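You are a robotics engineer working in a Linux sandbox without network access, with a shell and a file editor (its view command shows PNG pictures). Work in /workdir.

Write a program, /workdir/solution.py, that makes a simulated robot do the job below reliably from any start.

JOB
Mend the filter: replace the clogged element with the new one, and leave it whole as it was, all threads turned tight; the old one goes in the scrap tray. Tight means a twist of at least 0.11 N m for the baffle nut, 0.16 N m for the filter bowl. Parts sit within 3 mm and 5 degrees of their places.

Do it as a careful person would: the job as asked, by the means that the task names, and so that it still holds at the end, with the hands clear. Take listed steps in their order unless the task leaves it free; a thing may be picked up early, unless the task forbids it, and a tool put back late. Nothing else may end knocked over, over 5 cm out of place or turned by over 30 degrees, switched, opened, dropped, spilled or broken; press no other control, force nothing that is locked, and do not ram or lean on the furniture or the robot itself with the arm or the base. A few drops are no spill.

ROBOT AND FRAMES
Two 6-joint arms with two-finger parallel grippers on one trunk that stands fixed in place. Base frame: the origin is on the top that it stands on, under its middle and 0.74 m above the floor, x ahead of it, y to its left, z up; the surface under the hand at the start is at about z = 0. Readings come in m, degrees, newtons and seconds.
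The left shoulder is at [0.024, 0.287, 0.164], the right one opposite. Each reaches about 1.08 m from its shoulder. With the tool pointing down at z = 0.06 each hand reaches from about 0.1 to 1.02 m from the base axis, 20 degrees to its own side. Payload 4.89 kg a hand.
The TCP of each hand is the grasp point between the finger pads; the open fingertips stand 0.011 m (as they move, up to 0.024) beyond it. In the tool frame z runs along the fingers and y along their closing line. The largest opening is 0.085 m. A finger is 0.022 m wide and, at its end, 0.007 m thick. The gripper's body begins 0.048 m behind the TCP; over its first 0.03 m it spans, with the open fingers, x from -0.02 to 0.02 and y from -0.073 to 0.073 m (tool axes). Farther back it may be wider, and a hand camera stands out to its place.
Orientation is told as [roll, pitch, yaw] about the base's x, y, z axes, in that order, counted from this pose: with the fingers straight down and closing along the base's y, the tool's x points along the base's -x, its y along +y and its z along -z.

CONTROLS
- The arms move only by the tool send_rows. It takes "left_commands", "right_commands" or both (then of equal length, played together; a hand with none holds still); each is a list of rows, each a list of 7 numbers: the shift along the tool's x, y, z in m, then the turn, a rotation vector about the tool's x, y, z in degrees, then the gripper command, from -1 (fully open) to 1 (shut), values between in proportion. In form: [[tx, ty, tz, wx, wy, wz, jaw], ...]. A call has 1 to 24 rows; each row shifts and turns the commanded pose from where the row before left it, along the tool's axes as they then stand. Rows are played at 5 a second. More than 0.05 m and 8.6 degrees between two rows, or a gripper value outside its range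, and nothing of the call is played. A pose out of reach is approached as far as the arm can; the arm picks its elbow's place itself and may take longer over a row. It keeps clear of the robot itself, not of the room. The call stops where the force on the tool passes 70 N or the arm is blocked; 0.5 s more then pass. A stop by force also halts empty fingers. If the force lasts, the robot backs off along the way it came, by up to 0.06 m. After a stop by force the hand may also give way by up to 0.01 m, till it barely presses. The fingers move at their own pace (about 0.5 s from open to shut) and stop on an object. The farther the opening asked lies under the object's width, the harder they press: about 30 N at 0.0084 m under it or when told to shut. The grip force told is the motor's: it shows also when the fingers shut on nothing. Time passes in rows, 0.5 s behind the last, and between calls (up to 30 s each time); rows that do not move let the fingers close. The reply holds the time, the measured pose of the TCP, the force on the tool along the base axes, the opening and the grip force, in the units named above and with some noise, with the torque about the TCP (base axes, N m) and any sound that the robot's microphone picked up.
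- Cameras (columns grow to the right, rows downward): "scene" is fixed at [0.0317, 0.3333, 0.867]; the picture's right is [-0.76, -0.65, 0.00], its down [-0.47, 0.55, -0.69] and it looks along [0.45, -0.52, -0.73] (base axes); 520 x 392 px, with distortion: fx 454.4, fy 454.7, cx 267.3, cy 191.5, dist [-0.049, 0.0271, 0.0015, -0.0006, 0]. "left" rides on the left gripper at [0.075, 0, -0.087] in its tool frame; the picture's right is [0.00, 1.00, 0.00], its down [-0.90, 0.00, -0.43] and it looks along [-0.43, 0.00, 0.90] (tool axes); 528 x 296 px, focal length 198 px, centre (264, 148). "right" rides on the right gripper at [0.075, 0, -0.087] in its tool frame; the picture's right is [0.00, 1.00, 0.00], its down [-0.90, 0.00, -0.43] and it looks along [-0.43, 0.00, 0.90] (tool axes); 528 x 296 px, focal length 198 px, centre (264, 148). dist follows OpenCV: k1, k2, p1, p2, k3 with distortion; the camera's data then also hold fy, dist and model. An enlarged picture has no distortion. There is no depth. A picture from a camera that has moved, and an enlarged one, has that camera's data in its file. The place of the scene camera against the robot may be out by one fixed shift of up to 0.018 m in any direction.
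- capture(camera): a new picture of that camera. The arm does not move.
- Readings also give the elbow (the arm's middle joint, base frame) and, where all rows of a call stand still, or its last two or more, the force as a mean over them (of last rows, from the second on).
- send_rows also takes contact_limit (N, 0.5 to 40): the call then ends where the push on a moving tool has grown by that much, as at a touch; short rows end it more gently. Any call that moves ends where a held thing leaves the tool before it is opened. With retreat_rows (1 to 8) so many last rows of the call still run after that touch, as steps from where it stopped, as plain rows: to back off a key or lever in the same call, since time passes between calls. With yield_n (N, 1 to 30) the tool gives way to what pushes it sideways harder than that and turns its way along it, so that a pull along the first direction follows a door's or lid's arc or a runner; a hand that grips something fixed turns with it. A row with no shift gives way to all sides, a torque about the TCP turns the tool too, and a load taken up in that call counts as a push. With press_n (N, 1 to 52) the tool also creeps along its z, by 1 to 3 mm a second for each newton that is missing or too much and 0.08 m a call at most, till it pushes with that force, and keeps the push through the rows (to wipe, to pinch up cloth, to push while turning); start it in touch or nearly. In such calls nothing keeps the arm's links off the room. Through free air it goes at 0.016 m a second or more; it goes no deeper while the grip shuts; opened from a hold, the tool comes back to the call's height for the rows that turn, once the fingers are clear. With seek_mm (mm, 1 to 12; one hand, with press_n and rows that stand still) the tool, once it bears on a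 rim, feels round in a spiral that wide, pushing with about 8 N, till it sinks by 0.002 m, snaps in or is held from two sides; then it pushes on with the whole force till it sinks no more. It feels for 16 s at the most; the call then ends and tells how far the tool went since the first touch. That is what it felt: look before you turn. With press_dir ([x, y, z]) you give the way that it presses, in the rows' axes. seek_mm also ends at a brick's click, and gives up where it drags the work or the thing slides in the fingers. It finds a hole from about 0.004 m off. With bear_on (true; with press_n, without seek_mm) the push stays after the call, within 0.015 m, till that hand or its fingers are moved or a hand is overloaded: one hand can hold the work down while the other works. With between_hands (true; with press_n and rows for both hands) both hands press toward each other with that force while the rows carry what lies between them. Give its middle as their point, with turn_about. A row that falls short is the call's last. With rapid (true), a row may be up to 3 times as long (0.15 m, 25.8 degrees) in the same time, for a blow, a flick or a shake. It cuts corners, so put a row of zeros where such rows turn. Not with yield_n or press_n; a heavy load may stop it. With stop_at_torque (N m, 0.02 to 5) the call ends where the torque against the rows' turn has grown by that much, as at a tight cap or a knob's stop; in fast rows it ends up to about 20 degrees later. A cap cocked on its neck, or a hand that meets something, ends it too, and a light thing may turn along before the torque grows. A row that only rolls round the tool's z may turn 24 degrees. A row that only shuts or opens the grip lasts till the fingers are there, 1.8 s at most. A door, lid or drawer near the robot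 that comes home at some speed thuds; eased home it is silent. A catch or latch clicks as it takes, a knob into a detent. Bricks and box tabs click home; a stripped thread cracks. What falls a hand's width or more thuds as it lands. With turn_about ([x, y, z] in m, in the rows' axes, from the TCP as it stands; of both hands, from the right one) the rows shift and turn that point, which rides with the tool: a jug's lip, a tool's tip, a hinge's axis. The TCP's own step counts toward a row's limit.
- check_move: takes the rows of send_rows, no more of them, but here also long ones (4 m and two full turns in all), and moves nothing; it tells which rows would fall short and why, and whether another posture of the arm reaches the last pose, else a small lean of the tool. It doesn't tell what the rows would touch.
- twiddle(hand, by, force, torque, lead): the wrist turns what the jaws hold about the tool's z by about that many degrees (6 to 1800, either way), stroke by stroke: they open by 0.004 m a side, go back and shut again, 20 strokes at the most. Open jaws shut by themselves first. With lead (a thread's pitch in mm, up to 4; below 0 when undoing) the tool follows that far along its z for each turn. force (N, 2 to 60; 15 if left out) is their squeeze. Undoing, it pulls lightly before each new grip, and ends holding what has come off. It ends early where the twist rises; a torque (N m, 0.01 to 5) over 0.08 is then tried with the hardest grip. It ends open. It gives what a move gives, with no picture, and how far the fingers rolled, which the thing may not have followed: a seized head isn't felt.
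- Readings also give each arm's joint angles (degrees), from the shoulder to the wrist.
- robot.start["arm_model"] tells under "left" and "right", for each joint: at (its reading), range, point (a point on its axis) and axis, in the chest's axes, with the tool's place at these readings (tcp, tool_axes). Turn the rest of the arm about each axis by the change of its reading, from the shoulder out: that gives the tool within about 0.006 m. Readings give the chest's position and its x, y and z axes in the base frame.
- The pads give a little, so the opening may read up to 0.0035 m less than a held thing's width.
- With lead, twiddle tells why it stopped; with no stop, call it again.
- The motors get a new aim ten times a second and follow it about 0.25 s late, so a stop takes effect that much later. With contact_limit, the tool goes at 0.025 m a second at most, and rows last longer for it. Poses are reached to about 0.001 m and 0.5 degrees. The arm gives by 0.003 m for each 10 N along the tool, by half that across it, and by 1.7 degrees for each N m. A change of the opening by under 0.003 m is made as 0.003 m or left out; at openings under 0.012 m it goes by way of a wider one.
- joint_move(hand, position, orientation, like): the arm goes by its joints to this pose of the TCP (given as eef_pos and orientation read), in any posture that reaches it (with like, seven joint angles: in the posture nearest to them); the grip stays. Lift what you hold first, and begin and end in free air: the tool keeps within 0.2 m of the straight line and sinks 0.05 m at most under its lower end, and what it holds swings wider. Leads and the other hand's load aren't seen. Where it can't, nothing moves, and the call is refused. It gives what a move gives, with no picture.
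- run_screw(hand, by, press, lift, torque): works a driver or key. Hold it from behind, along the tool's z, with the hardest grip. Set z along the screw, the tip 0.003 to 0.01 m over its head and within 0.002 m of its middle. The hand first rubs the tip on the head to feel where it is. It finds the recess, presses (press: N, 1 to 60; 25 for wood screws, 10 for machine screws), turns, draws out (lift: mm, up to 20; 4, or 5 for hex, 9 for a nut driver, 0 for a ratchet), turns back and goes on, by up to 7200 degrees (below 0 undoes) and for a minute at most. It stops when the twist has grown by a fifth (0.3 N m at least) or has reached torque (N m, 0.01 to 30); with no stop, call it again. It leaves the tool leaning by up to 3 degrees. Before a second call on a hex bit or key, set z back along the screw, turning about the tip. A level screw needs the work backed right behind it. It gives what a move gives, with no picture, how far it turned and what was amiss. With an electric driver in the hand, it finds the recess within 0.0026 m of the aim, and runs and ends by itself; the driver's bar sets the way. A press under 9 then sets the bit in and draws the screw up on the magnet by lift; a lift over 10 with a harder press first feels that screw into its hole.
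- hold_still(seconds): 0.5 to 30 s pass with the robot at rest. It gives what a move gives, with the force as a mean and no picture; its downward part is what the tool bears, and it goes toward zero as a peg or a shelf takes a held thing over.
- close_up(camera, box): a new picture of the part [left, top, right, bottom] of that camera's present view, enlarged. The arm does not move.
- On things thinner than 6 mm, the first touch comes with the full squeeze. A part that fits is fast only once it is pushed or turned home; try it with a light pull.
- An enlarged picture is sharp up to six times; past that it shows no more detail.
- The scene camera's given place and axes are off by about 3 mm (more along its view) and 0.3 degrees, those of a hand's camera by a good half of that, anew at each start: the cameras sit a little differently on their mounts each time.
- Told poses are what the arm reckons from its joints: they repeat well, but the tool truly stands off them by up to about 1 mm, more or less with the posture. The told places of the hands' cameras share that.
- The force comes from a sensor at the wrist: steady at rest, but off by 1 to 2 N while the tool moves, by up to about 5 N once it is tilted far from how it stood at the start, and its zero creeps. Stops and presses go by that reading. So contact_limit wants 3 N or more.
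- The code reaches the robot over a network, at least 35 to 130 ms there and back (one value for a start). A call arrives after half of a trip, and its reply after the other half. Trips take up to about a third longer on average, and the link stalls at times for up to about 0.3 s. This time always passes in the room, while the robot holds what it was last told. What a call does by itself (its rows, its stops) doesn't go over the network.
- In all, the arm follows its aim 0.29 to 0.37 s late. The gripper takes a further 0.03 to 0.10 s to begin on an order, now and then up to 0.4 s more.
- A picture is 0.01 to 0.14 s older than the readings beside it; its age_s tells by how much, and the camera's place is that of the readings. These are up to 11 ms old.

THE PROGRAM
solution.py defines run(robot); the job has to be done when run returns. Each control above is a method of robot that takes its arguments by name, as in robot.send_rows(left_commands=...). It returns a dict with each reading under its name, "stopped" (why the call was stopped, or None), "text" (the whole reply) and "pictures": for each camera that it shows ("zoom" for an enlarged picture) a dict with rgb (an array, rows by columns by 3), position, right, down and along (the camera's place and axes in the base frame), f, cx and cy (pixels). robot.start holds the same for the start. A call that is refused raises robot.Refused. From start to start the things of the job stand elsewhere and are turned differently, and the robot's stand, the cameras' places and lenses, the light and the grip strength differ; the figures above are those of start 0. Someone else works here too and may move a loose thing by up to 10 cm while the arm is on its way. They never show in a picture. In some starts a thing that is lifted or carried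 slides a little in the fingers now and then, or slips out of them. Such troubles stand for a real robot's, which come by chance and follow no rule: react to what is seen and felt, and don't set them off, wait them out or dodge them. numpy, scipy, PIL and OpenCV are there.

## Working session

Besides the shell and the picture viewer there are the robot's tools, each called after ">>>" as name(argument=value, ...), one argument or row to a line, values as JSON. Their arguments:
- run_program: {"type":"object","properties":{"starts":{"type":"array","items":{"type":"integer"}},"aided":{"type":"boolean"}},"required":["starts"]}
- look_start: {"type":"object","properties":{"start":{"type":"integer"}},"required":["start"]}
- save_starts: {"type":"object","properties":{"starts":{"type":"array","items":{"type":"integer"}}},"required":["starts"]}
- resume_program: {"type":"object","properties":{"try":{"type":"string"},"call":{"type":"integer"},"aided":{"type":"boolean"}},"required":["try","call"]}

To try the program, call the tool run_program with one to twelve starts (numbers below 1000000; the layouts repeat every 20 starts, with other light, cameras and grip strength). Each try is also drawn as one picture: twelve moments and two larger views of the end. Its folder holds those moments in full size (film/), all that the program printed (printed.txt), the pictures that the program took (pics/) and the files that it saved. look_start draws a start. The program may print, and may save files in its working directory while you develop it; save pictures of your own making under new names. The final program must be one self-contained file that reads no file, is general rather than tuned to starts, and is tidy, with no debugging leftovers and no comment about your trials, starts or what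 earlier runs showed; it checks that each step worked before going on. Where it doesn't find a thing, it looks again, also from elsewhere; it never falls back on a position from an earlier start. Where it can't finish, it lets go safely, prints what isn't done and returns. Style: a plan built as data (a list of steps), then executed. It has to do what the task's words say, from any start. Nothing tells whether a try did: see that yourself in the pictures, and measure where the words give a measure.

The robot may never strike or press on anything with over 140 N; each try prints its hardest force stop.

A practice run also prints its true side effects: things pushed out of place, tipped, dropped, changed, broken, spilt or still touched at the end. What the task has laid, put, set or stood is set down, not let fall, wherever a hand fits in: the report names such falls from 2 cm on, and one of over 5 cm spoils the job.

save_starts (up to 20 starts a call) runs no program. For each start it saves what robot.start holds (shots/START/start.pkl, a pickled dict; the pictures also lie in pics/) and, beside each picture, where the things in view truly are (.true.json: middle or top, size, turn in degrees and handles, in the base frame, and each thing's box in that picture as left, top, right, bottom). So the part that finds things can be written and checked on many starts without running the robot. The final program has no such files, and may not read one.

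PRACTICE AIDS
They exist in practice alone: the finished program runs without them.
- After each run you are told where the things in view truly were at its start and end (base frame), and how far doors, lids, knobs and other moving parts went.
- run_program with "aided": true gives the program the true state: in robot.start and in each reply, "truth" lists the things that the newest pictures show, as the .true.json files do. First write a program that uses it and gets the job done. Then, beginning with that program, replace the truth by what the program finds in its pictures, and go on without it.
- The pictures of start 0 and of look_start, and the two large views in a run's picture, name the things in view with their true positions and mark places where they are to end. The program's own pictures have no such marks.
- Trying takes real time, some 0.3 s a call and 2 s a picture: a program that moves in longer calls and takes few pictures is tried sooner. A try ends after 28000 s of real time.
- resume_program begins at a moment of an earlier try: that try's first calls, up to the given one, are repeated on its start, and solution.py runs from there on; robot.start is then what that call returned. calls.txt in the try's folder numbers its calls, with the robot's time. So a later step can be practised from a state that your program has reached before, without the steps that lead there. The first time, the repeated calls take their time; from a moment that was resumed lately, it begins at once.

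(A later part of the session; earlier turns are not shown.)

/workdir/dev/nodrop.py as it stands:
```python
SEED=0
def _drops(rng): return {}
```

View /workdir/runs/019_start54/film.png

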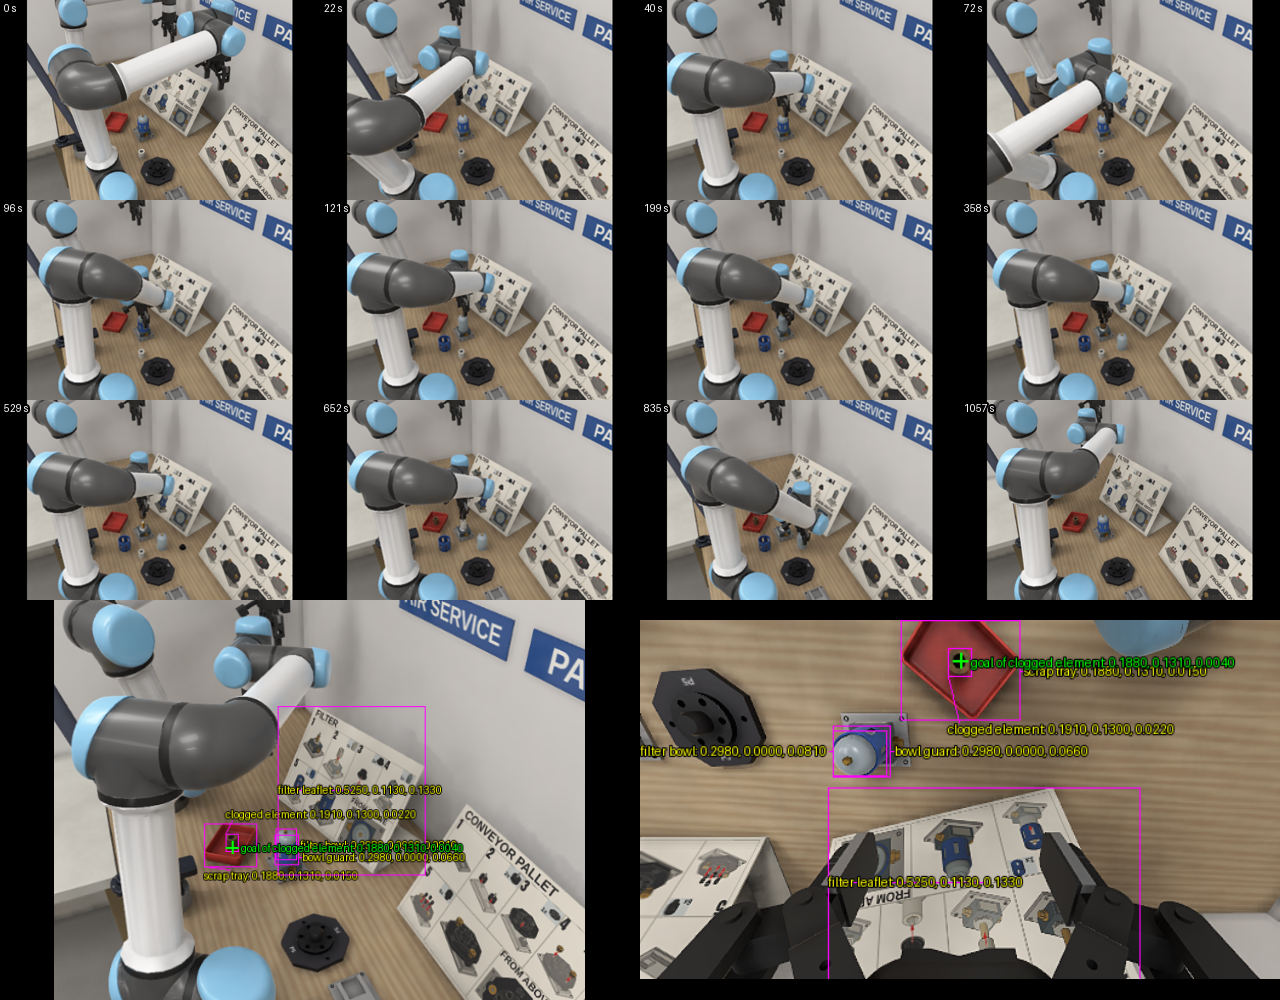

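```bash
cd /workdir/dev && cat mk.sh && wc -l p_*.py trace.py nodrop.py && cat p_geom.py p_parts.py
```

```text
#!/bin/bash
cd /workdir/dev; cat p_geom.py p_parts.py p_view.py p_table.py p_hand.py p_job.py "$@" > ../solution.py; python -m py_compile ../solution.py && wc -l ../solution.py
  152 p_geom.py
  110 p_hand.py
  507 p_job.py
   77 p_parts.py
   87 p_table.py
  175 p_view.py
   90 trace.py
    2 nodrop.py
 1200 total
"""Replace the element of the air filter with the right hand and its camera."""
from dataclasses import dataclass, field, replace

import cv2
import numpy as np
from scipy import ndimage
from scipy.spatial.transform import Rotation

UP = np.array([0.0, 0.0, 1.0])
FINGERS_DOWN = np.diag([-1.0, 1.0, -1.0])
WIDEST = 0.085


class Trouble(Exception):
    """A step cannot be finished."""


class Astray(Exception):
    """A part is not where it was thought to be."""


# ---------------------------------------------------------------- geometry

def unit(v):
    return v / np.maximum(np.linalg.norm(v, axis=-1, keepdims=True), 1e-12)


def turned(vector):
    return Rotation.from_rotvec(vector).as_matrix()


def pose_of(position, yaw=0.0, lean=0.0):
    """A pose of the hand: x, y, z, roll, lean about the closing line, and yaw, which is never wrapped."""
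    return np.array([*position, 0.0, lean, yaw])


def axes_of(pose):
    return Rotation.from_euler("xyz", pose[..., 3:], degrees=True).as_matrix() @ FINGERS_DOWN


def placed(points, poses):
    """Points of the tool frame in the base frame, for one pose or several."""
    return points @ np.swapaxes(axes_of(poses), -1, -2) + poses[..., None, :3]


def spaced(poses, step, turn):
    """The same way, in steps of at most this length and this turn."""
    way = [poses[0]]
    for a, b in zip(poses, poses[1:]):
        count = int(max(np.linalg.norm((b - a)[:3]) / step, np.linalg.norm((b - a)[3:]) / turn) + 0.999)
        way += [a + (b - a) * (k + 1) / count for k in range(count)]
    return np.array(way)


def at_height(place, z):
    """The same point or pose at another height."""
    return np.array([place[0], place[1], z, *place[3:]])


def raised(place, by):
    return at_height(place, place[2] + by)


def apart(a, b):
    """Level distance between points."""
    return np.linalg.norm(np.asarray(a)[..., :2] - np.asarray(b)[..., :2], axis=-1)


def direction(tilt, heading):
    tilt, heading = np.radians([tilt, heading])
    return np.array([np.sin(tilt) * np.cos(heading), np.sin(tilt) * np.sin(heading), np.cos(tilt)])


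def tilt_of(axis):
    return np.degrees(np.arccos(np.clip(axis[2], -1, 1)))


def frame_about(axis):
    side = unit(np.cross(UP if abs(axis[2]) < 0.9 else [0.0, 1.0, 0.0], axis))
    return np.stack([side, np.cross(axis, side), axis], axis=1)


def span(reach, step):
    return np.arange(-round(reach / step), round(reach / step) + 1) * step


def grid(xs, ys, zs):
    return np.stack(np.meshgrid(xs, ys, zs, indexing="ij"), axis=-1).reshape(-1, 3)


class Shape:
    """A body of revolution about its middle. The section is a list of corners
    (radius in mm, height in mm, shows as a line), outward along the bottom first."""

    CELLS = 4000

    def __init__(self, section):
        section = np.array(section, float)
        corners = section[:, :2] / 1000
        self.radius, self.height = corners.max(axis=0)
        self.solid = np.zeros((int(self.height * self.CELLS) + 4, int(self.radius * self.CELLS) + 4), np.uint8)
        cv2.fillPoly(self.solid, [np.round(corners * self.CELLS + [0, 1]).astype(np.int32)], 1)
        self.solid = cv2.erode(self.solid, np.ones((3, 3), np.uint8))
        self.corners = corners - [0, self.height / 2]
        rings = []
        for a, b, sharp in zip(self.corners, np.roll(self.corners, -1, axis=0), np.roll(section[:, 2], -1)):
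            if a[0] > 0 or b[0] > 0:
                normal = unit(np.array([b[1] - a[1], a[0] - b[0]]))
                shares = np.linspace(0, 1, int(np.linalg.norm(b - a) / 0.002) + 2)
                rings += [[*(a + t * (b - a)), *normal, sharp * (t == 1)] for t in shares]
        self.rings = np.array(rings)

    def depth_below(self, axis):
        """How far the lowest point lies under the middle."""
        return np.max(self.corners[:, 0] * np.hypot(axis[0], axis[1]) - self.corners[:, 1] * axis[2])

    def surface(self, middle, axis):
        """Points all over it."""
        angles = np.linspace(0, 2 * np.pi, 32, endpoint=False)
        r, z = self.rings[::2, :2, None].transpose(1, 0, 2)
        points = np.stack([r * np.cos(angles), r * np.sin(angles), z + 0 * angles], axis=-1)
        return points.reshape(-1, 3) @ frame_about(axis).T + middle

    def hidden(self, points, eye):
        path = points[:, None] + unit(eye - points)[:, None] * np.arange(0.001, 0.08, 0.001)[:, None]
        rows = np.round((path[..., 2] + self.height / 2) * self.CELLS + 1).astype(int)
        columns = np.round(np.hypot(path[..., 0], path[..., 1]) * self.CELLS).astype(int)
        last_row, last_column = np.array(self.solid.shape) - 1
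        return self.solid[rows.clip(0, last_row), columns.clip(0, last_column)].any(axis=1)

    def outline(self, middle, axis, eye):
        """Points on the edges seen from the eye, each with the normal of the plane through edge and eye."""
        frame = frame_about(axis)
        eye = (eye - middle) @ frame
        r, z, out, up, sharp = self.rings.T
        angles = np.linspace(0, 2 * np.pi, 60, endpoint=False)
        spokes = np.stack([np.cos(angles), np.sin(angles), 0 * angles], axis=1)
        facing = out[:, None] * (spokes @ eye - r[:, None]) + (up * (eye[2] - z))[:, None] > 0
        following = np.roll(facing, -1, axis=0)
        i, j = np.nonzero((r[:, None] > 0) & ((facing != following) | (facing & (sharp[:, None] > 0))))
        points = spokes[j] * r[i, None] + UP * z[i, None]
        normals = unit(np.cross(np.cross(UP, spokes[j]), eye - points))
        grazing = (r - up * (eye[2] - z) / np.maximum(out, 1e-6)) / max(np.hypot(eye[0], eye[1]), 1e-6)
        k = np.nonzero((np.abs(grazing) < 1) & (out > 0.1))[0]
        for side in (-1, 1):
            angles = np.arctan2(eye[1], eye[0]) + side * np.arccos(grazing[k])
            spokes = np.stack([np.cos(angles), np.sin(angles), 0 * angles], axis=1)
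            points = np.vstack([points, spokes * r[k, None] + UP * z[k, None]])
            normals = np.vstack([normals, spokes * out[k, None] + UP * up[k, None]])
        seen = ~self.hidden(points, eye)
        return points[seen] @ frame.T + middle, normals[seen] @ frame.T



# ---------------------------------------------------------------- the parts

@dataclass(eq=False)
class Part:
    """What a part is like (metres, degrees, N m), and where it was last seen."""

    name: str
    shape: Shape
    colour: tuple               # ranges of redness, blueness and lightness against the bare table
    seat: float                 # height of its underside when it sits in the filter
    hold: float = 0.0           # height over its underside at which the pads take it
    rests: tuple = (0, 90)      # tilts at which it stays put on the table
    reversible: bool = False
    pitch: float = 0.0
    turns: int = 0
    torque: float = 0.0
    tight: bool = False
    middle: np.ndarray = None
    axis: np.ndarray = field(default_factory=UP.copy)

    @property
    def dark(self):
        return self.colour[2][1] < -0.5

    @property
    def bottom(self):
        return self.middle[2] - self.shape.depth_below(self.axis)

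    @property
    def top(self):
        return self.middle[2] + self.shape.depth_below(-self.axis)

    @property
    def upright(self):
        return tilt_of(self.axis) < 4

    @property
    def opening(self):
        """How far the fingers open to pass it."""
        return 2 * self.shape.radius + 0.022

    def settle(self, middle, axis):
        self.middle, self.axis = middle, -axis if self.reversible and axis[2] < 0 else axis


BLUE = ((-0.80, -0.08), (0.33, 1.00), (-1.8, 0.4))
GREY = ((-0.26, -0.14), (0.16, 0.30), (-0.5, 0.9))
BLACK = ((-0.19, -0.01), (0.05, 0.29), (-3.0, -0.75))
BROWN = ((0.05, 0.42), (-0.32, -0.04), (-1.5, 0.1))
WHITE = ((-0.15, -0.06), (0.08, 0.20), (-0.5, 1.0))
RED = ((0.45, 1.60), (-0.20, 0.40), (-2.0, 0.3))
BARE = ((-0.05, 0.05), (-0.05, 0.06), (-0.9, 0.6))

DOME = [(24.55, 62, 0), (22.1, 72, 0), (13.6, 78.5, 0), (4.5, 80, 1), (4.4, 87.2, 0), (3.2, 89, 0), (0, 89, 0)]
GUARD_WALL = [(27.8, 0, 0), (28.5, 0.7, 0), (28.5, 57, 0), (27.6, 58, 0), (25.7, 58, 0), (25.4, 57.3, 0)]
FILTER = Shape([(0, 0, 0), *GUARD_WALL, (24.55, 56, 0), *DOME])
GUARD = Shape([(25.4, 0.7, 0), (25.7, 0, 0), *GUARD_WALL])
BOWL = Shape([(0, 0, 0), (24.55, 0, 1), *DOME])
NUT = Shape([(0, 0, 0), (16.7, 0, 0), (16.9, 0.3, 0), (16.9, 2.2, 0), (16.5, 3, 0), (11.7, 3, 0), (11.5, 15, 0),
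             (0, 15, 0)])
ELEMENT = Shape([(8.05, 1.3, 0), (8.9, 0, 1), (14.2, 0, 0), (15.03, 0.8, 0), (15.03, 34.8, 0), (14.1, 36, 0),
                 (8.9, 36, 1), (8.05, 34.7, 0)])
HEAD_TOP, HEAD_REACH, STUD_TOP = 0.036, 0.065, 0.091
TRAY_FLOOR, TRAY_RIM = 0.004, 0.03


def make_parts():
    parts = [
        Part("guard", GUARD, BLUE, 0.036, hold=0.035, reversible=True),
        Part("bowl", BOWL, GREY, 0.036, hold=0.041, pitch=0.002, turns=3, torque=0.3),
        Part("nut", NUT, BLACK, 0.081, hold=0.0155, rests=(0, 112, 180), pitch=0.00125, turns=6, torque=0.2),
        Part("old element", ELEMENT, BROWN, 0.045, hold=0.027, reversible=True),
        Part("new element", ELEMENT, WHITE, 0.045, hold=0.027, reversible=True),
    ]
    return {part.name: part for part in parts}
```

```bash
cd /workdir/dev && cat p_view.py p_table.py
```

```text
# ---------------------------------------------------------------- pictures

def sample(image, pixels):
    """Values of an image at (column, row) places of any array shape."""
    flat = pixels.reshape(-1, 2).astype(np.float32)
    padded = np.pad(flat, ((0, 1000 - len(flat) % 1000), (0, 0))).reshape(-1, 1000, 2) - 0.5
    values = cv2.remap(image, padded, None, cv2.INTER_LINEAR, borderMode=cv2.BORDER_REPLICATE)
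    return values.reshape(-1, *image.shape[2:])[:len(flat)].reshape(pixels.shape[:-1] + image.shape[2:])


def contrast(change):
    """Size of a relative change of red, green and blue, with hue counting double."""
    red, green, blue = np.moveaxis(change, -1, 0)
    return np.sqrt(green ** 2 + 4 * (red - green) ** 2 + 4 * (blue - green) ** 2)


def fingertip(opening):
    """How far the fingers reach beyond the TCP."""
    return 0.024 - 0.013 * (opening / WIDEST) ** 3


class Camera:
    """Where the hand camera sits in the tool frame, and the hue that the bare table has in it."""

    def __init__(self, place, axes):
        self.told_place, self.told_axes = place, axes
        self.table_hue = None
        self.correct(np.zeros(6))

    def correct(self, error):
        self.error = error.copy()
        self.place = self.told_place + self.told_axes @ error[:3]
        self.axes = self.told_axes @ turned(error[3:])


class View:
    """A picture of the hand camera, with the pose of the hand that took it."""

    def __init__(self, picture, camera, pose, opening):
        self.camera, self.tcp, self.tool, self.opening = camera, pose[:3], axes_of(pose), opening
        self.focal, self.centre = picture["f"], np.array([picture["cx"], picture["cy"]], float)
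        self.rgb = cv2.GaussianBlur(np.asarray(picture["rgb"], np.float32), (0, 0), 0.7)
        self.size = np.array(self.rgb.shape[1::-1])
        red, green, blue = np.moveaxis(np.log(cv2.GaussianBlur(self.rgb, (0, 0), 0.7) + 8), 2, 0)
        self.tones = np.dstack([red - green, blue - green, green])

    @property
    def eye(self):
        return self.tcp + self.tool @ self.camera.place

    @property
    def axes(self):
        return self.tool @ self.camera.axes

    def project(self, points):
        local = (points - self.eye) @ self.axes
        return self.centre + self.focal * local[..., :2] / np.maximum(local[..., 2:], 1e-3)

    def within(self, pixels):
        return ((pixels > 3) & (pixels < self.size - 3)).all(axis=-1)

    def shows(self, points, behind_too=False):
        """Which points are in the picture and not covered by the hand (or backed by it)."""
        clear = self.within(self.project(points))
        eye, ray = self.camera.place, (points - self.eye) @ self.tool
        for x in (0.012, 0.0, -0.012):
            share = (x - eye[0]) / np.minimum(ray[..., 0], -1e-6)
            beside = np.abs(eye[1] + share * ray[..., 1]) - self.opening / 2
            z = eye[2] + share * ray[..., 2]
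            tip = fingertip(self.opening) + 0.002 - 0.8 * np.maximum(beside - 0.012, 0)
            clear &= ~(((share < 1) | behind_too) & ((z < -0.04) | ((beside > -0.0005) & (z < tip))))
        return clear

    def mask(self, colour):
        """1 where the picture has this colour, taken against the bare table."""
        hue = self.tones[..., :2] - self.camera.table_hue
        table = np.linalg.norm(hue, axis=2) < 0.05
        light = self.tones[..., 2] - np.median(self.tones[..., 2][table] if table.sum() > 500 else self.tones[..., 2])
        low, high = np.array(colour).T
        tones = np.dstack([hue, light])
        glare = (self.rgb.max(axis=2) > 245) & (high[2] > 0.8)
        return (((tones > low) & (tones < high)).all(axis=2) | glare).astype(np.float32)

    def edges_across(self, points, normals, offsets):
        """Strength of the edge at these offsets (m) along the normals."""
        depth = (points - self.eye) @ self.axes[:, 2:]
        flat = (normals @ self.axes)[:, :2]
        length = np.linalg.norm(flat, axis=1, keepdims=True)
        way = (flat / length)[:, None]
        pixels = self.project(points)[:, None] + way * (self.focal / depth / length * offsets)[..., None]
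        along = way[..., ::-1] * [1, -1]
        ahead, behind = (sample(self.rgb, pixels + side * way + along) + sample(self.rgb, pixels + side * way - along)
                         for side in (1, -1))
        return contrast((ahead - behind) / (ahead.mean(axis=1, keepdims=True) + 30))

    def edge_points(self, part, middle, axis):
        points, normals = part.shape.outline(middle, axis, self.eye)
        keep = self.shows(points, behind_too=part.dark)
        return points[keep], normals[keep]


def fit(part, middle, axis, views, loose, reach=0.002, camera=None):
    """Pull a part's outline onto the edges in the views. `loose` tells how far the pose may be out
    (x, y, z in m, two tilts in radians); a camera, if given, has its place on the hand corrected too.
    Gives the middle, the axis, and the share of the outline that lies on an edge."""
    spread = np.array([*loose, *([0.002] * 3 + [0.003] * 3 if camera else [])]) + 1e-9
    moved = np.concatenate([np.zeros(5), camera.error if camera else []])
    for window in reach * np.array([1, 1, 0.7, 0.5, 0.35, 0.25, 0, 0]):
        rows, gaps, weights = [], [], []
        for view in views:
            points, normals = view.edge_points(part, middle, axis)
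            if len(points) < 20:
                continue
            width = max(window, 0.0005, 1.5 * np.linalg.norm(middle - view.eye) / view.focal)
            offsets = np.linspace(-1.5 * width, 1.5 * width, 31)
            strength = view.edges_across(points, normals, offsets)
            before, peak, after = strength[:, :-2], strength[:, 1:-1], strength[:, 2:]
            merit = np.sqrt(peak) * np.exp(-0.5 * (offsets[1:-1] / width) ** 2) * ((peak >= before) & (peak > after))
            best = (np.arange(len(points)), merit.argmax(axis=1))
            nudge = (after - before)[best] / np.maximum((4 * peak - 2 * before - 2 * after)[best], 1e-6)
            gap = offsets[1:-1][best[1]] + nudge.clip(-0.5, 0.5) * (offsets[1] - offsets[0])
            clarity = (merit[best] > 0) * np.clip(peak[best] / 0.08 - 0.5, 0, 1)
            columns = [normals, np.cross(points - middle, normals) @ frame_about(axis)[:, :2]]
            if camera:
                columns += [-normals @ view.axes, -np.cross(points - view.eye, normals) @ view.axes]
            rows.append(np.hstack(columns) * spread / 0.001)
            gaps.append(gap / 0.001)
            weights.append(clarity / (1 + (gap / (0.6 * width)) ** 2) ** 2)
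        if not rows:
            return middle, axis, 0.0
        rows, gaps, weights = np.vstack(rows), np.concatenate(gaps), np.concatenate(weights)
        step = spread * np.linalg.solve((rows.T * weights) @ rows + np.eye(len(spread)),
                                        (rows.T * weights) @ gaps - moved / spread)
        moved += step
        middle, axis = middle + step[:3], turned(frame_about(axis)[:, :2] @ step[3:5]) @ axis
        if camera:
            camera.correct(moved[5:])
    return middle, axis, weights.mean()


def match(part, views, poses, shifts, loose, tries=1, grain=0.002):
    """Try the poses (middle, axis) at all shifts, and fit the likeliest few.
    Gives the best middle and axis, and how well its edges and colour agree with the views (0 to 1)."""
    slopes, masks = [], []
    for view in views:
        blur = max(grain / 2 * view.focal / np.linalg.norm(poses[0][0] - view.eye), 0.7)
        tones = cv2.GaussianBlur(np.log(view.rgb + 15), (0, 0), blur)
        slopes.append([3 * blur * np.gradient(tones, axis=k) for k in (1, 0)])
        masks.append(cv2.GaussianBlur(view.mask(part.colour), (0, 0), blur))

    def colour_agrees(middle, axis, shifts):
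        points = part.shape.surface(middle, axis)[::11]
        hits = [sample(mask, view.project(points[view.shows(points)] + shifts[:, None]))
                for view, mask in zip(views, masks)]
        return np.minimum(1.0, 0.1 + 3 * np.hstack(hits).mean(axis=1))

    ranking = []
    for middle, axis in poses:
        edges = []
        for view, (by_column, by_row) in zip(views, slopes):
            points, normals = (values[::2] for values in view.edge_points(part, middle, axis))
            if len(points) >= 10:
                way, pixels = unit((normals @ view.axes)[:, :2]), view.project(points + shifts[:, None])
                slope = sample(by_column, pixels) * way[:, :1] + sample(by_row, pixels) * way[:, 1:]
                edges.append(np.tanh(contrast(slope) / 0.25))
        if edges:
            scores = np.hstack(edges).mean(axis=1) * colour_agrees(middle, axis, shifts)
            ranking.append((scores.max(), middle + shifts[scores.argmax()], axis))
    results = [(*poses[0], 0.0)]
    for _, middle, axis in sorted(ranking, key=lambda entry: -entry[0])[:tries]:
        middle, axis, support = fit(part, middle, axis, views, loose, grain)
        if support > 0:
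            results.append((middle, axis, support * colour_agrees(middle, axis, np.zeros((1, 3)))[0]))
    return max(results, key=lambda result: result[2])

# ---------------------------------------------------------------- the table

class Table:
    """The table top as cells, each with the most that can stand on it by what has been seen past it."""

    CELL = 0.005
    CORNER = np.array([0.0, -0.6])
    UNSEEN = 0.28

    def __init__(self):
        self.cells = grid(np.arange(125), np.arange(241), [0]).reshape(125, 241, 3) * self.CELL
        self.cells[..., :2] += self.CORNER
        self.heights = np.full(self.cells.shape[:2], self.UNSEEN)

    def index(self, points):
        steps = np.round((points[..., :2] - self.CORNER) / self.CELL).astype(int)
        return tuple(np.moveaxis(steps.clip(0, np.array(self.heights.shape) - 1), -1, 0))

    def learn(self, view):
        bare, red = (cv2.erode(view.mask(colour), np.ones((3, 3), np.uint8)) for colour in (BARE, RED))
        for z in np.arange(0, self.UNSEEN, 0.01):
            unknown = self.heights > z
            pixels = view.project(self.cells[unknown] + z * UP)
            free = view.within(pixels) & (sample(bare if z < TRAY_RIM else bare + red, pixels) > 0.9)
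            self.heights[unknown] = np.where(free, z, self.heights[unknown])

    def clear(self, points):
        """Take a thing off the map that is known by its own shape."""
        covered = np.zeros_like(self.heights)
        covered[self.index(points)] = 1
        self.heights[self.grown(covered, 0.01) > 0] = 0

    def share(self, views, colour, z):
        """For each cell, the share of the views that show this colour at height z."""
        points = self.cells + z * UP
        seen = [view.shows(points) for view in views]
        hits = [sample(view.mask(colour), view.project(points)) * shown for view, shown in zip(views, seen)]
        return sum(hits) / np.maximum(sum(seen), min(len(views), 2))

    def around(self, values, inner, outer):
        """For each cell, the mean of the values in a ring about it."""
        ticks = np.arange(-20, 21) * self.CELL
        distance = np.hypot(ticks[:, None], ticks)
        ring = (distance >= inner) & (distance <= outer)
        return cv2.filter2D(values.astype(np.float32), -1, ring / ring.sum())

    def likely_places(self, part, views, levels):
        """Middles of blobs of the part's colour and size, the likeliest first.
        Those count most that have bare table about them, and that are new."""
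        radius, reach = part.shape.radius, np.hypot(part.shape.radius, part.shape.height / 2)
        shares = [self.share(views, part.colour, z) ** 2 * (self.heights < 0.2) for z in levels]
        blobs = [ndimage.gaussian_filter(share, 0.7 * radius / self.CELL) for share in shares]
        best = np.max(blobs, axis=0)
        peaks = (best == ndimage.maximum_filter(best, int(2.5 * radius / self.CELL))) & (best > 0.03)
        places = self.cells[peaks] + np.array(levels)[np.argmax(blobs, axis=0)[peaks], None] * UP
        alone = 1 - self.around(self.share(views, part.colour, levels[0]), reach + 0.005, reach + 0.02)
        low = self.around(self.heights < TRAY_RIM + 0.01, reach + 0.005, reach + 0.04)
        new = self.around(self.heights < levels[0], 0, radius)
        return places[np.argsort(-(best * (alone * low) ** 2 * (0.5 + new))[peaks])]

    def find_tray(self, views):
        """The corners of the tray's rim, or None."""
        red = ndimage.binary_fill_holes(self.share(views, RED, TRAY_RIM - 0.004) > 0.55)
        labels, count = ndimage.label(red)
        for label in 1 + np.argsort(-ndimage.sum(red, labels, range(1, count + 1))):
            box = cv2.minAreaRect(self.cells[labels == label][:, :2].astype(np.float32))
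            if 0.08 < min(box[1]) < 0.12 and 0.11 < max(box[1]) < 0.15:
                return cv2.boxPoints(box)
        return None


    def grown(self, heights, margin):
        size = 2 * round(margin / self.CELL) + 1
        return cv2.dilate(heights, cv2.getStructuringElement(cv2.MORPH_ELLIPSE, (size, size)))

    def crowding(self, heights, points):
        """For each row of points, how many lie in or close to something that stands on the table."""
        total = 0
        for margin, weight in ((0.0, 1.0), (0.005, 0.5), (0.015, 0.1), (0.03, 0.02)):
            under = self.grown(heights, margin)[self.index(points)]
            total += weight * (under > 0) * np.clip((under - points[..., 2]) / 0.008 + 0.5, 0, 1)
        return total.sum(axis=-1)

    def room(self, taken):
        """For each cell, the distance to the nearest of the taken ones."""
        return ndimage.distance_transform_edt(~taken) * self.CELL
```

```bash
cd /workdir/dev && cat p_hand.py trace.py nodrop.py
```

```text
# ---------------------------------------------------------------- the hand

PAD = 0.013     # how far the middle of the closed pads lies beyond the TCP


def hand_points(opening):
    """Points on the outside of the fingers, the gripper's body, the wrist and the camera, in the tool frame."""
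    half, tip = opening / 2, fingertip(opening)
    slices = [(0.011, [half, half + 0.007], tip), (0.011, [half + 0.01], tip - 0.02),
              (0.011, [half + 0.02], -0.025), (0.02, [0.02, half + 0.03], -0.048)]
    points = [grid([-x, 0, x], [*ys, *-np.array(ys)], [z]) for x, ys, z in slices]
    angles = np.linspace(0, 2 * np.pi, 16, endpoint=False)
    points += [np.stack([r * np.cos(angles), r * np.sin(angles), z + 0 * angles], axis=1)
               for r, z in ((0.045, -0.08), (0.06, -0.14), (0.08, -0.2))]
    return np.vstack([*points, grid([0.06, 0.088], [-0.022, 0, 0.022], [-0.07])])


class Hand:
    """One arm. `aim` is the pose that it was last told to take, `pose` the one that it reports."""

    def __init__(self, robot, side):
        self.robot, self.side, self.jaw = robot, side, -1.0
        self.read(robot.start)
        self.aim = self.pose
        picture, tool = robot.start["pictures"][side], axes_of(self.pose)
        self.lens = np.array([picture["f"], picture["cx"], picture["cy"]], float)
        self.frame = np.array(np.shape(picture["rgb"])[1::-1])
        axes = np.array([picture[name] for name in ("right", "down", "along")]).T
        self.camera = Camera((picture["position"] - self.pose[:3]) @ tool, tool.T @ axes)

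    def read(self, reply):
        position, angles, joints, self.opening, self.squeeze = (
            reply[f"{self.side}_{name}"]
            for name in ("eef_pos", "orientation", "joint angles", "opening", "grasp_force"))
        self.pose = np.array([*position, *angles], float)
        wound = (joints[0] - joints[6]) * (1 if self.side == "right" else -1)
        self.pose[5] += 360 * round((wound - self.pose[5]) / 360)
        return reply

    @property
    def holding(self):
        return self.jaw == 1 and self.opening > 0.018 and self.squeeze > 5

    def rows(self, poses, step, turn):
        way = spaced([self.aim, *poses], step, turn)
        axes = axes_of(way)
        return [[*map(float, [*(b - a)[:3] @ before, *Rotation.from_matrix(before.T @ after).as_rotvec(degrees=True)]),
                 self.jaw] for a, b, before, after in zip(way, way[1:], axes, axes[1:])]

    def send(self, rows, **options):
        return self.read(self.robot.send_rows(**{f"{self.side}_commands": rows}, **options))

    def stay(self, rows=1, **options):
        return self.send([[0.0] * 6 + [self.jaw]] * rows, **options)

    def can_reach(self, poses):
        rows = self.rows(poses, 0.2, 45)
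        return not rows or "every row is in reach" in self.robot.check_move(**{f"{self.side}_commands": rows})["text"]

    def move(self, *poses, step=0.04, **options):
        """Go through the poses. Tells whether the hand got to the last."""
        rows = self.rows(poses, step, 8)
        for first in range(0, len(rows), 24):
            reply = self.send(rows[first:first + 24], **options)
            if reply["stopped"] or "out of reach" in reply["text"]:
                self.aim = self.pose
                return False
        self.aim = poses[-1]
        return True

    def feel(self, z, force):
        """Go slowly up or down to a height. Tells whether something was in the way."""
        return not self.move(at_height(self.aim, z), step=0.003, contact_limit=force)

    def centre(self, pose):
        """Go to a pose, and work off what is left over sideways. A jog up or down frees the joints."""
        self.move(np.array([*self.aim[:2], *pose[2:]]) if apart(pose, self.pose) < 0.002 else pose)
        for jog in (0.001, -0.001, 0.001, -0.001):
            if apart(pose, self.pose) > 0.0004:
                self.move(self.aim + [*(pose - self.pose)[:2].clip(-0.002, 0.002), jog, 0, 0, 0])

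    def open_to(self, width):
        self.jaw = max(1 - 2 * float(width) / WIDEST, -1.0)
        self.stay()

    def shut(self):
        self.jaw = 1.0
        self.stay()

    def twiddle(self, by, **options):
        """Gives how far the fingers rolled, and why they stopped, if they did."""
        reply = self.read(self.robot.twiddle(hand=self.side, by=float(by), **options))
        self.aim = self.pose
        self.jaw = 1.0 if self.squeeze > 5 else max(1 - 2 * self.opening / WIDEST, -1.0)
        return abs(reply.get("fingers rolled", 0)), reply["stopped"] or ""

    def look(self, point=None, radius=0.0):
        """A view of everything, or an enlarged one of what lies within the radius of a point."""
        self.read(self.robot.hold_still(seconds=0.5))
        box = np.array([0, 0, *self.frame])
        if point is not None:
            local = ((point - self.pose[:3]) @ axes_of(self.pose) - self.camera.place) @ self.camera.axes
            scale = self.lens[0] / max(local[2], 0.01)
            half = self.frame / 2 * np.clip(2 * scale * radius / self.frame[1], 1 / 6, 1)
            middle = np.clip(self.lens[1:] + scale * local[:2], half, self.frame - half)
            box = np.round([*middle - half, *middle + half])
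        picture = self.robot.close_up(camera=self.side, box=[int(edge) for edge in box])["pictures"]["zoom"]
        return View(picture, self.camera, self.pose, self.opening)


# ======== practice wrapper
import pickle as _pk, sys as _sys, builtins as _b, traceback as _tb, time as _time
np.set_printoptions(legacy="1.25", suppress=True, linewidth=200, precision=4)
_f=open('trace.txt','w'); _log=[]; _known={}; _S=dict(t=0,depth=0,job=None)
_NM={'bowl':'filter bowl','nut':'baffle nut','new element':'new element','old element':'clogged element','guard':'bowl guard','filter':'filter bowl'}
def _p(*a): _b.print(f"{_S['t']:6.1f} "+' '*_S['depth'],*a,file=_f,flush=True)
class _Robot:
    def __init__(s,r): s.r=r; s.start=r.start; s.Refused=r.Refused; s.rng=np.random.default_rng(int(abs(r.start['right_eef_pos'][0]*1e4+r.start['pictures']['right']['rgb'].sum()))+SEED); s.plan=_drops(s.rng); s.n={}; _p('DROPS',s.plan)
    def __getattr__(s,n):
        def call(**k):
            job=_S['job']
            if n=='send_rows' and job and job.held and 'right_commands' in k and job.hand.holding and 'press_n' not in k:
                rows=k['right_commands']; key=(job.held.name,_S['step'])
                if key in s.plan and job.held.middle is None:
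                    for i,row in enumerate(rows):
                        s.plan[key]-=np.linalg.norm(row[:3])
                        if s.plan[key]<0:
                            del s.plan[key]
                            r=s.r.send_rows(right_commands=rows[:i]+[rows[i][:6]+[float(1-2*(job.hand.opening+0.012)/0.085)],[0,0,0,0,0,0,float(1-2*(job.hand.opening+0.012)/0.085)],[0,0,0,0,0,0,float(1-2*(job.hand.opening+0.012)/0.085)],[0,0,0,0,0,0,1],[0,0,0,0,0,0,1]])
                            # a force-free resync of the commanded pose is not needed: the error is under a millimetre
                            r['stopped']='INJECTED: the held thing left the tool'; _p('INJECT',key,r['right_eef_pos'],r['right_opening']); return r
            r=getattr(s.r,n)(**k)
            _S['t']=r.get('t',_S['t'])
            for t in r.get('truth',[]):
                if 'centre' in t: _known[t['name']]=dict(t,at=_S['t'])
            _S['truth']=r.get('truth',[])
            if n=='close_up': _S['pic']=r['pictures']['zoom']
            if n=='twiddle': _p('twiddle',k['by'],r.get('fingers rolled'),r['stopped'],r['right_eef_pos'],r['right_orientation'],r['right_opening'])
            elif r.get('stopped') or 'out of reach' in r.get('text','') and n!='check_move': _p('STOP',n,(r['stopped'] or 'short')[:90],r['right_eef_pos'],r['right_force'])
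            if 'press_n' in k: _p('PRESS',[l for l in r['text'].split('\n') if not l.startswith(('left_','chest','right_elbow','right_joint'))])
            if n=='check_move' and 'every row' not in r['text']: _S['nr']=_S.get('nr',0)+1; _S['nr']%10==1 and _p('noreach#',_S['nr'],r['text'][:150].replace('\n',' '))
            for l in r.get('text','').split('\n'):
                if 'sound' in l or 'heard' in l: _p('SOUND',l)
            return r
        return call
def _fmt(x):
    if isinstance(x,Part): return x.name
    if isinstance(x,np.ndarray): return str(x.round(4)) if x.size<=6 else f'<{x.shape}>'
    if isinstance(x,(float,np.floating)): return f'{x:.3f}'
    if isinstance(x,tuple): return '('+' '.join(map(_fmt,x))+')'
    if isinstance(x,(list,)) : return f'<{len(x)}>'
    if callable(x) or hasattr(x,'__next__'): return getattr(x,'__name__','')
    return str(x)
def _err(name,m,a):
    t=_known.get(_NM[name])
    if t is None or m is None: return ''
    return f"err {((m-t['centre'])*1000).round(1)} tilt {tilt_of(a):.0f}/{t['tilt']}"+(' (old)' if t['at']<_S['t']-3 else '')
def _wrap(name,enter):
    fn=getattr(Job,name)
    def w(self,*a,**k):
        _S['job']=self
        if name=='carry_out': _S['step']=a[0].__name__
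        if enter: _p(name,*map(_fmt,a)); _S['depth']+=1
        try: r=fn(self,*a,**k)
        except Exception as e:
            _p(name,'RAISES',type(e).__name__,e); raise
        finally: _S['depth']-=enter
        x=''
        if name in('confirm','search'): x=f'{_fmt(a[0].middle)} '+_err(a[0].name,a[0].middle,a[0].axis)+f" q {_S.get('q',0):.2f}"
        if name in('inspect','anyhow'): x=_err(a[0].name,r[0],r[1])
        if name=='measure_load': x=f'{(self.load[0]*1000).round(1)} {self.load[1].round(2)} '+_err(self.held.name,*self.carried(self.hand.pose))+f" q {_S.get('q',0):.2f}"
        if name=='find_filter': x=f'{self.filter.middle} '+_err('filter',self.filter.middle,UP)+f' cam {(self.hand.camera.error*1000).round(1)}'
        if name=='survey': x=f'tray {None if self.tray is None else self.tray.mean(0)} {_known.get("scrap tray",{}).get("centre")}'
        if name=='tighten': x=f'tight {a[0].tight}'
        if r is not None or x: _p(name,'->',_fmt(r) if r is not None else '',x)
        return r
    w.__name__=name; setattr(Job,name,w)
for _n in 'carry_out find search pick_up park unscrew slide_on'.split(): _wrap(_n,1)
for _n in 'survey find_filter inspect anyhow confirm measure_load held_square approach lower tighten'.split(): _wrap(_n,0)
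_match=match
def match(*a,**k):
    r=_match(*a,**k); _S['q']=r[2]; return r
_look=Hand.look
def _look2(self,*a,**k):
    v=_look(self,*a,**k); fr=_sys._getframe(1); names=[]
    while fr and len(names)<6: names.append(fr.f_code.co_name); fr=fr.f_back
    tag=next((n for n in names if n in('survey','inspect','confirm','measure_load','find_filter','scrap')),'?'); job=_S['job']
    _log.append(dict(tag=tag,t=_S['t'],zoom=_S['pic'],p=self.pose[:3],a=self.pose[3:],opening=self.opening,truth=_S['truth'],args=a,step=_S['step'],cam=(self.camera.place,self.camera.axes,self.camera.table_hue),load=job.load,held=job.held and job.held.name,parts={n:(p.middle,p.axis) for n,p in job.parts.items()},F=job.filter.middle))
    return v
Hand.look=_look2
_run=run
def run(robot):
    t0=_time.process_time()
    try: _run(_Robot(robot))
    except Exception: _p(_tb.format_exc()); raise
    finally:
        _p('END cpu',round(_time.process_time()-t0),'pics',len(_log)); _pk.dump(_log,open('log.pkl','wb'))
        _S['job'] and _pk.dump(dict(h=_S['job'].table.heights,tray=_S['job'].tray),open('table.pkl','wb'))
SEED=0
def _drops(rng): return {}
```

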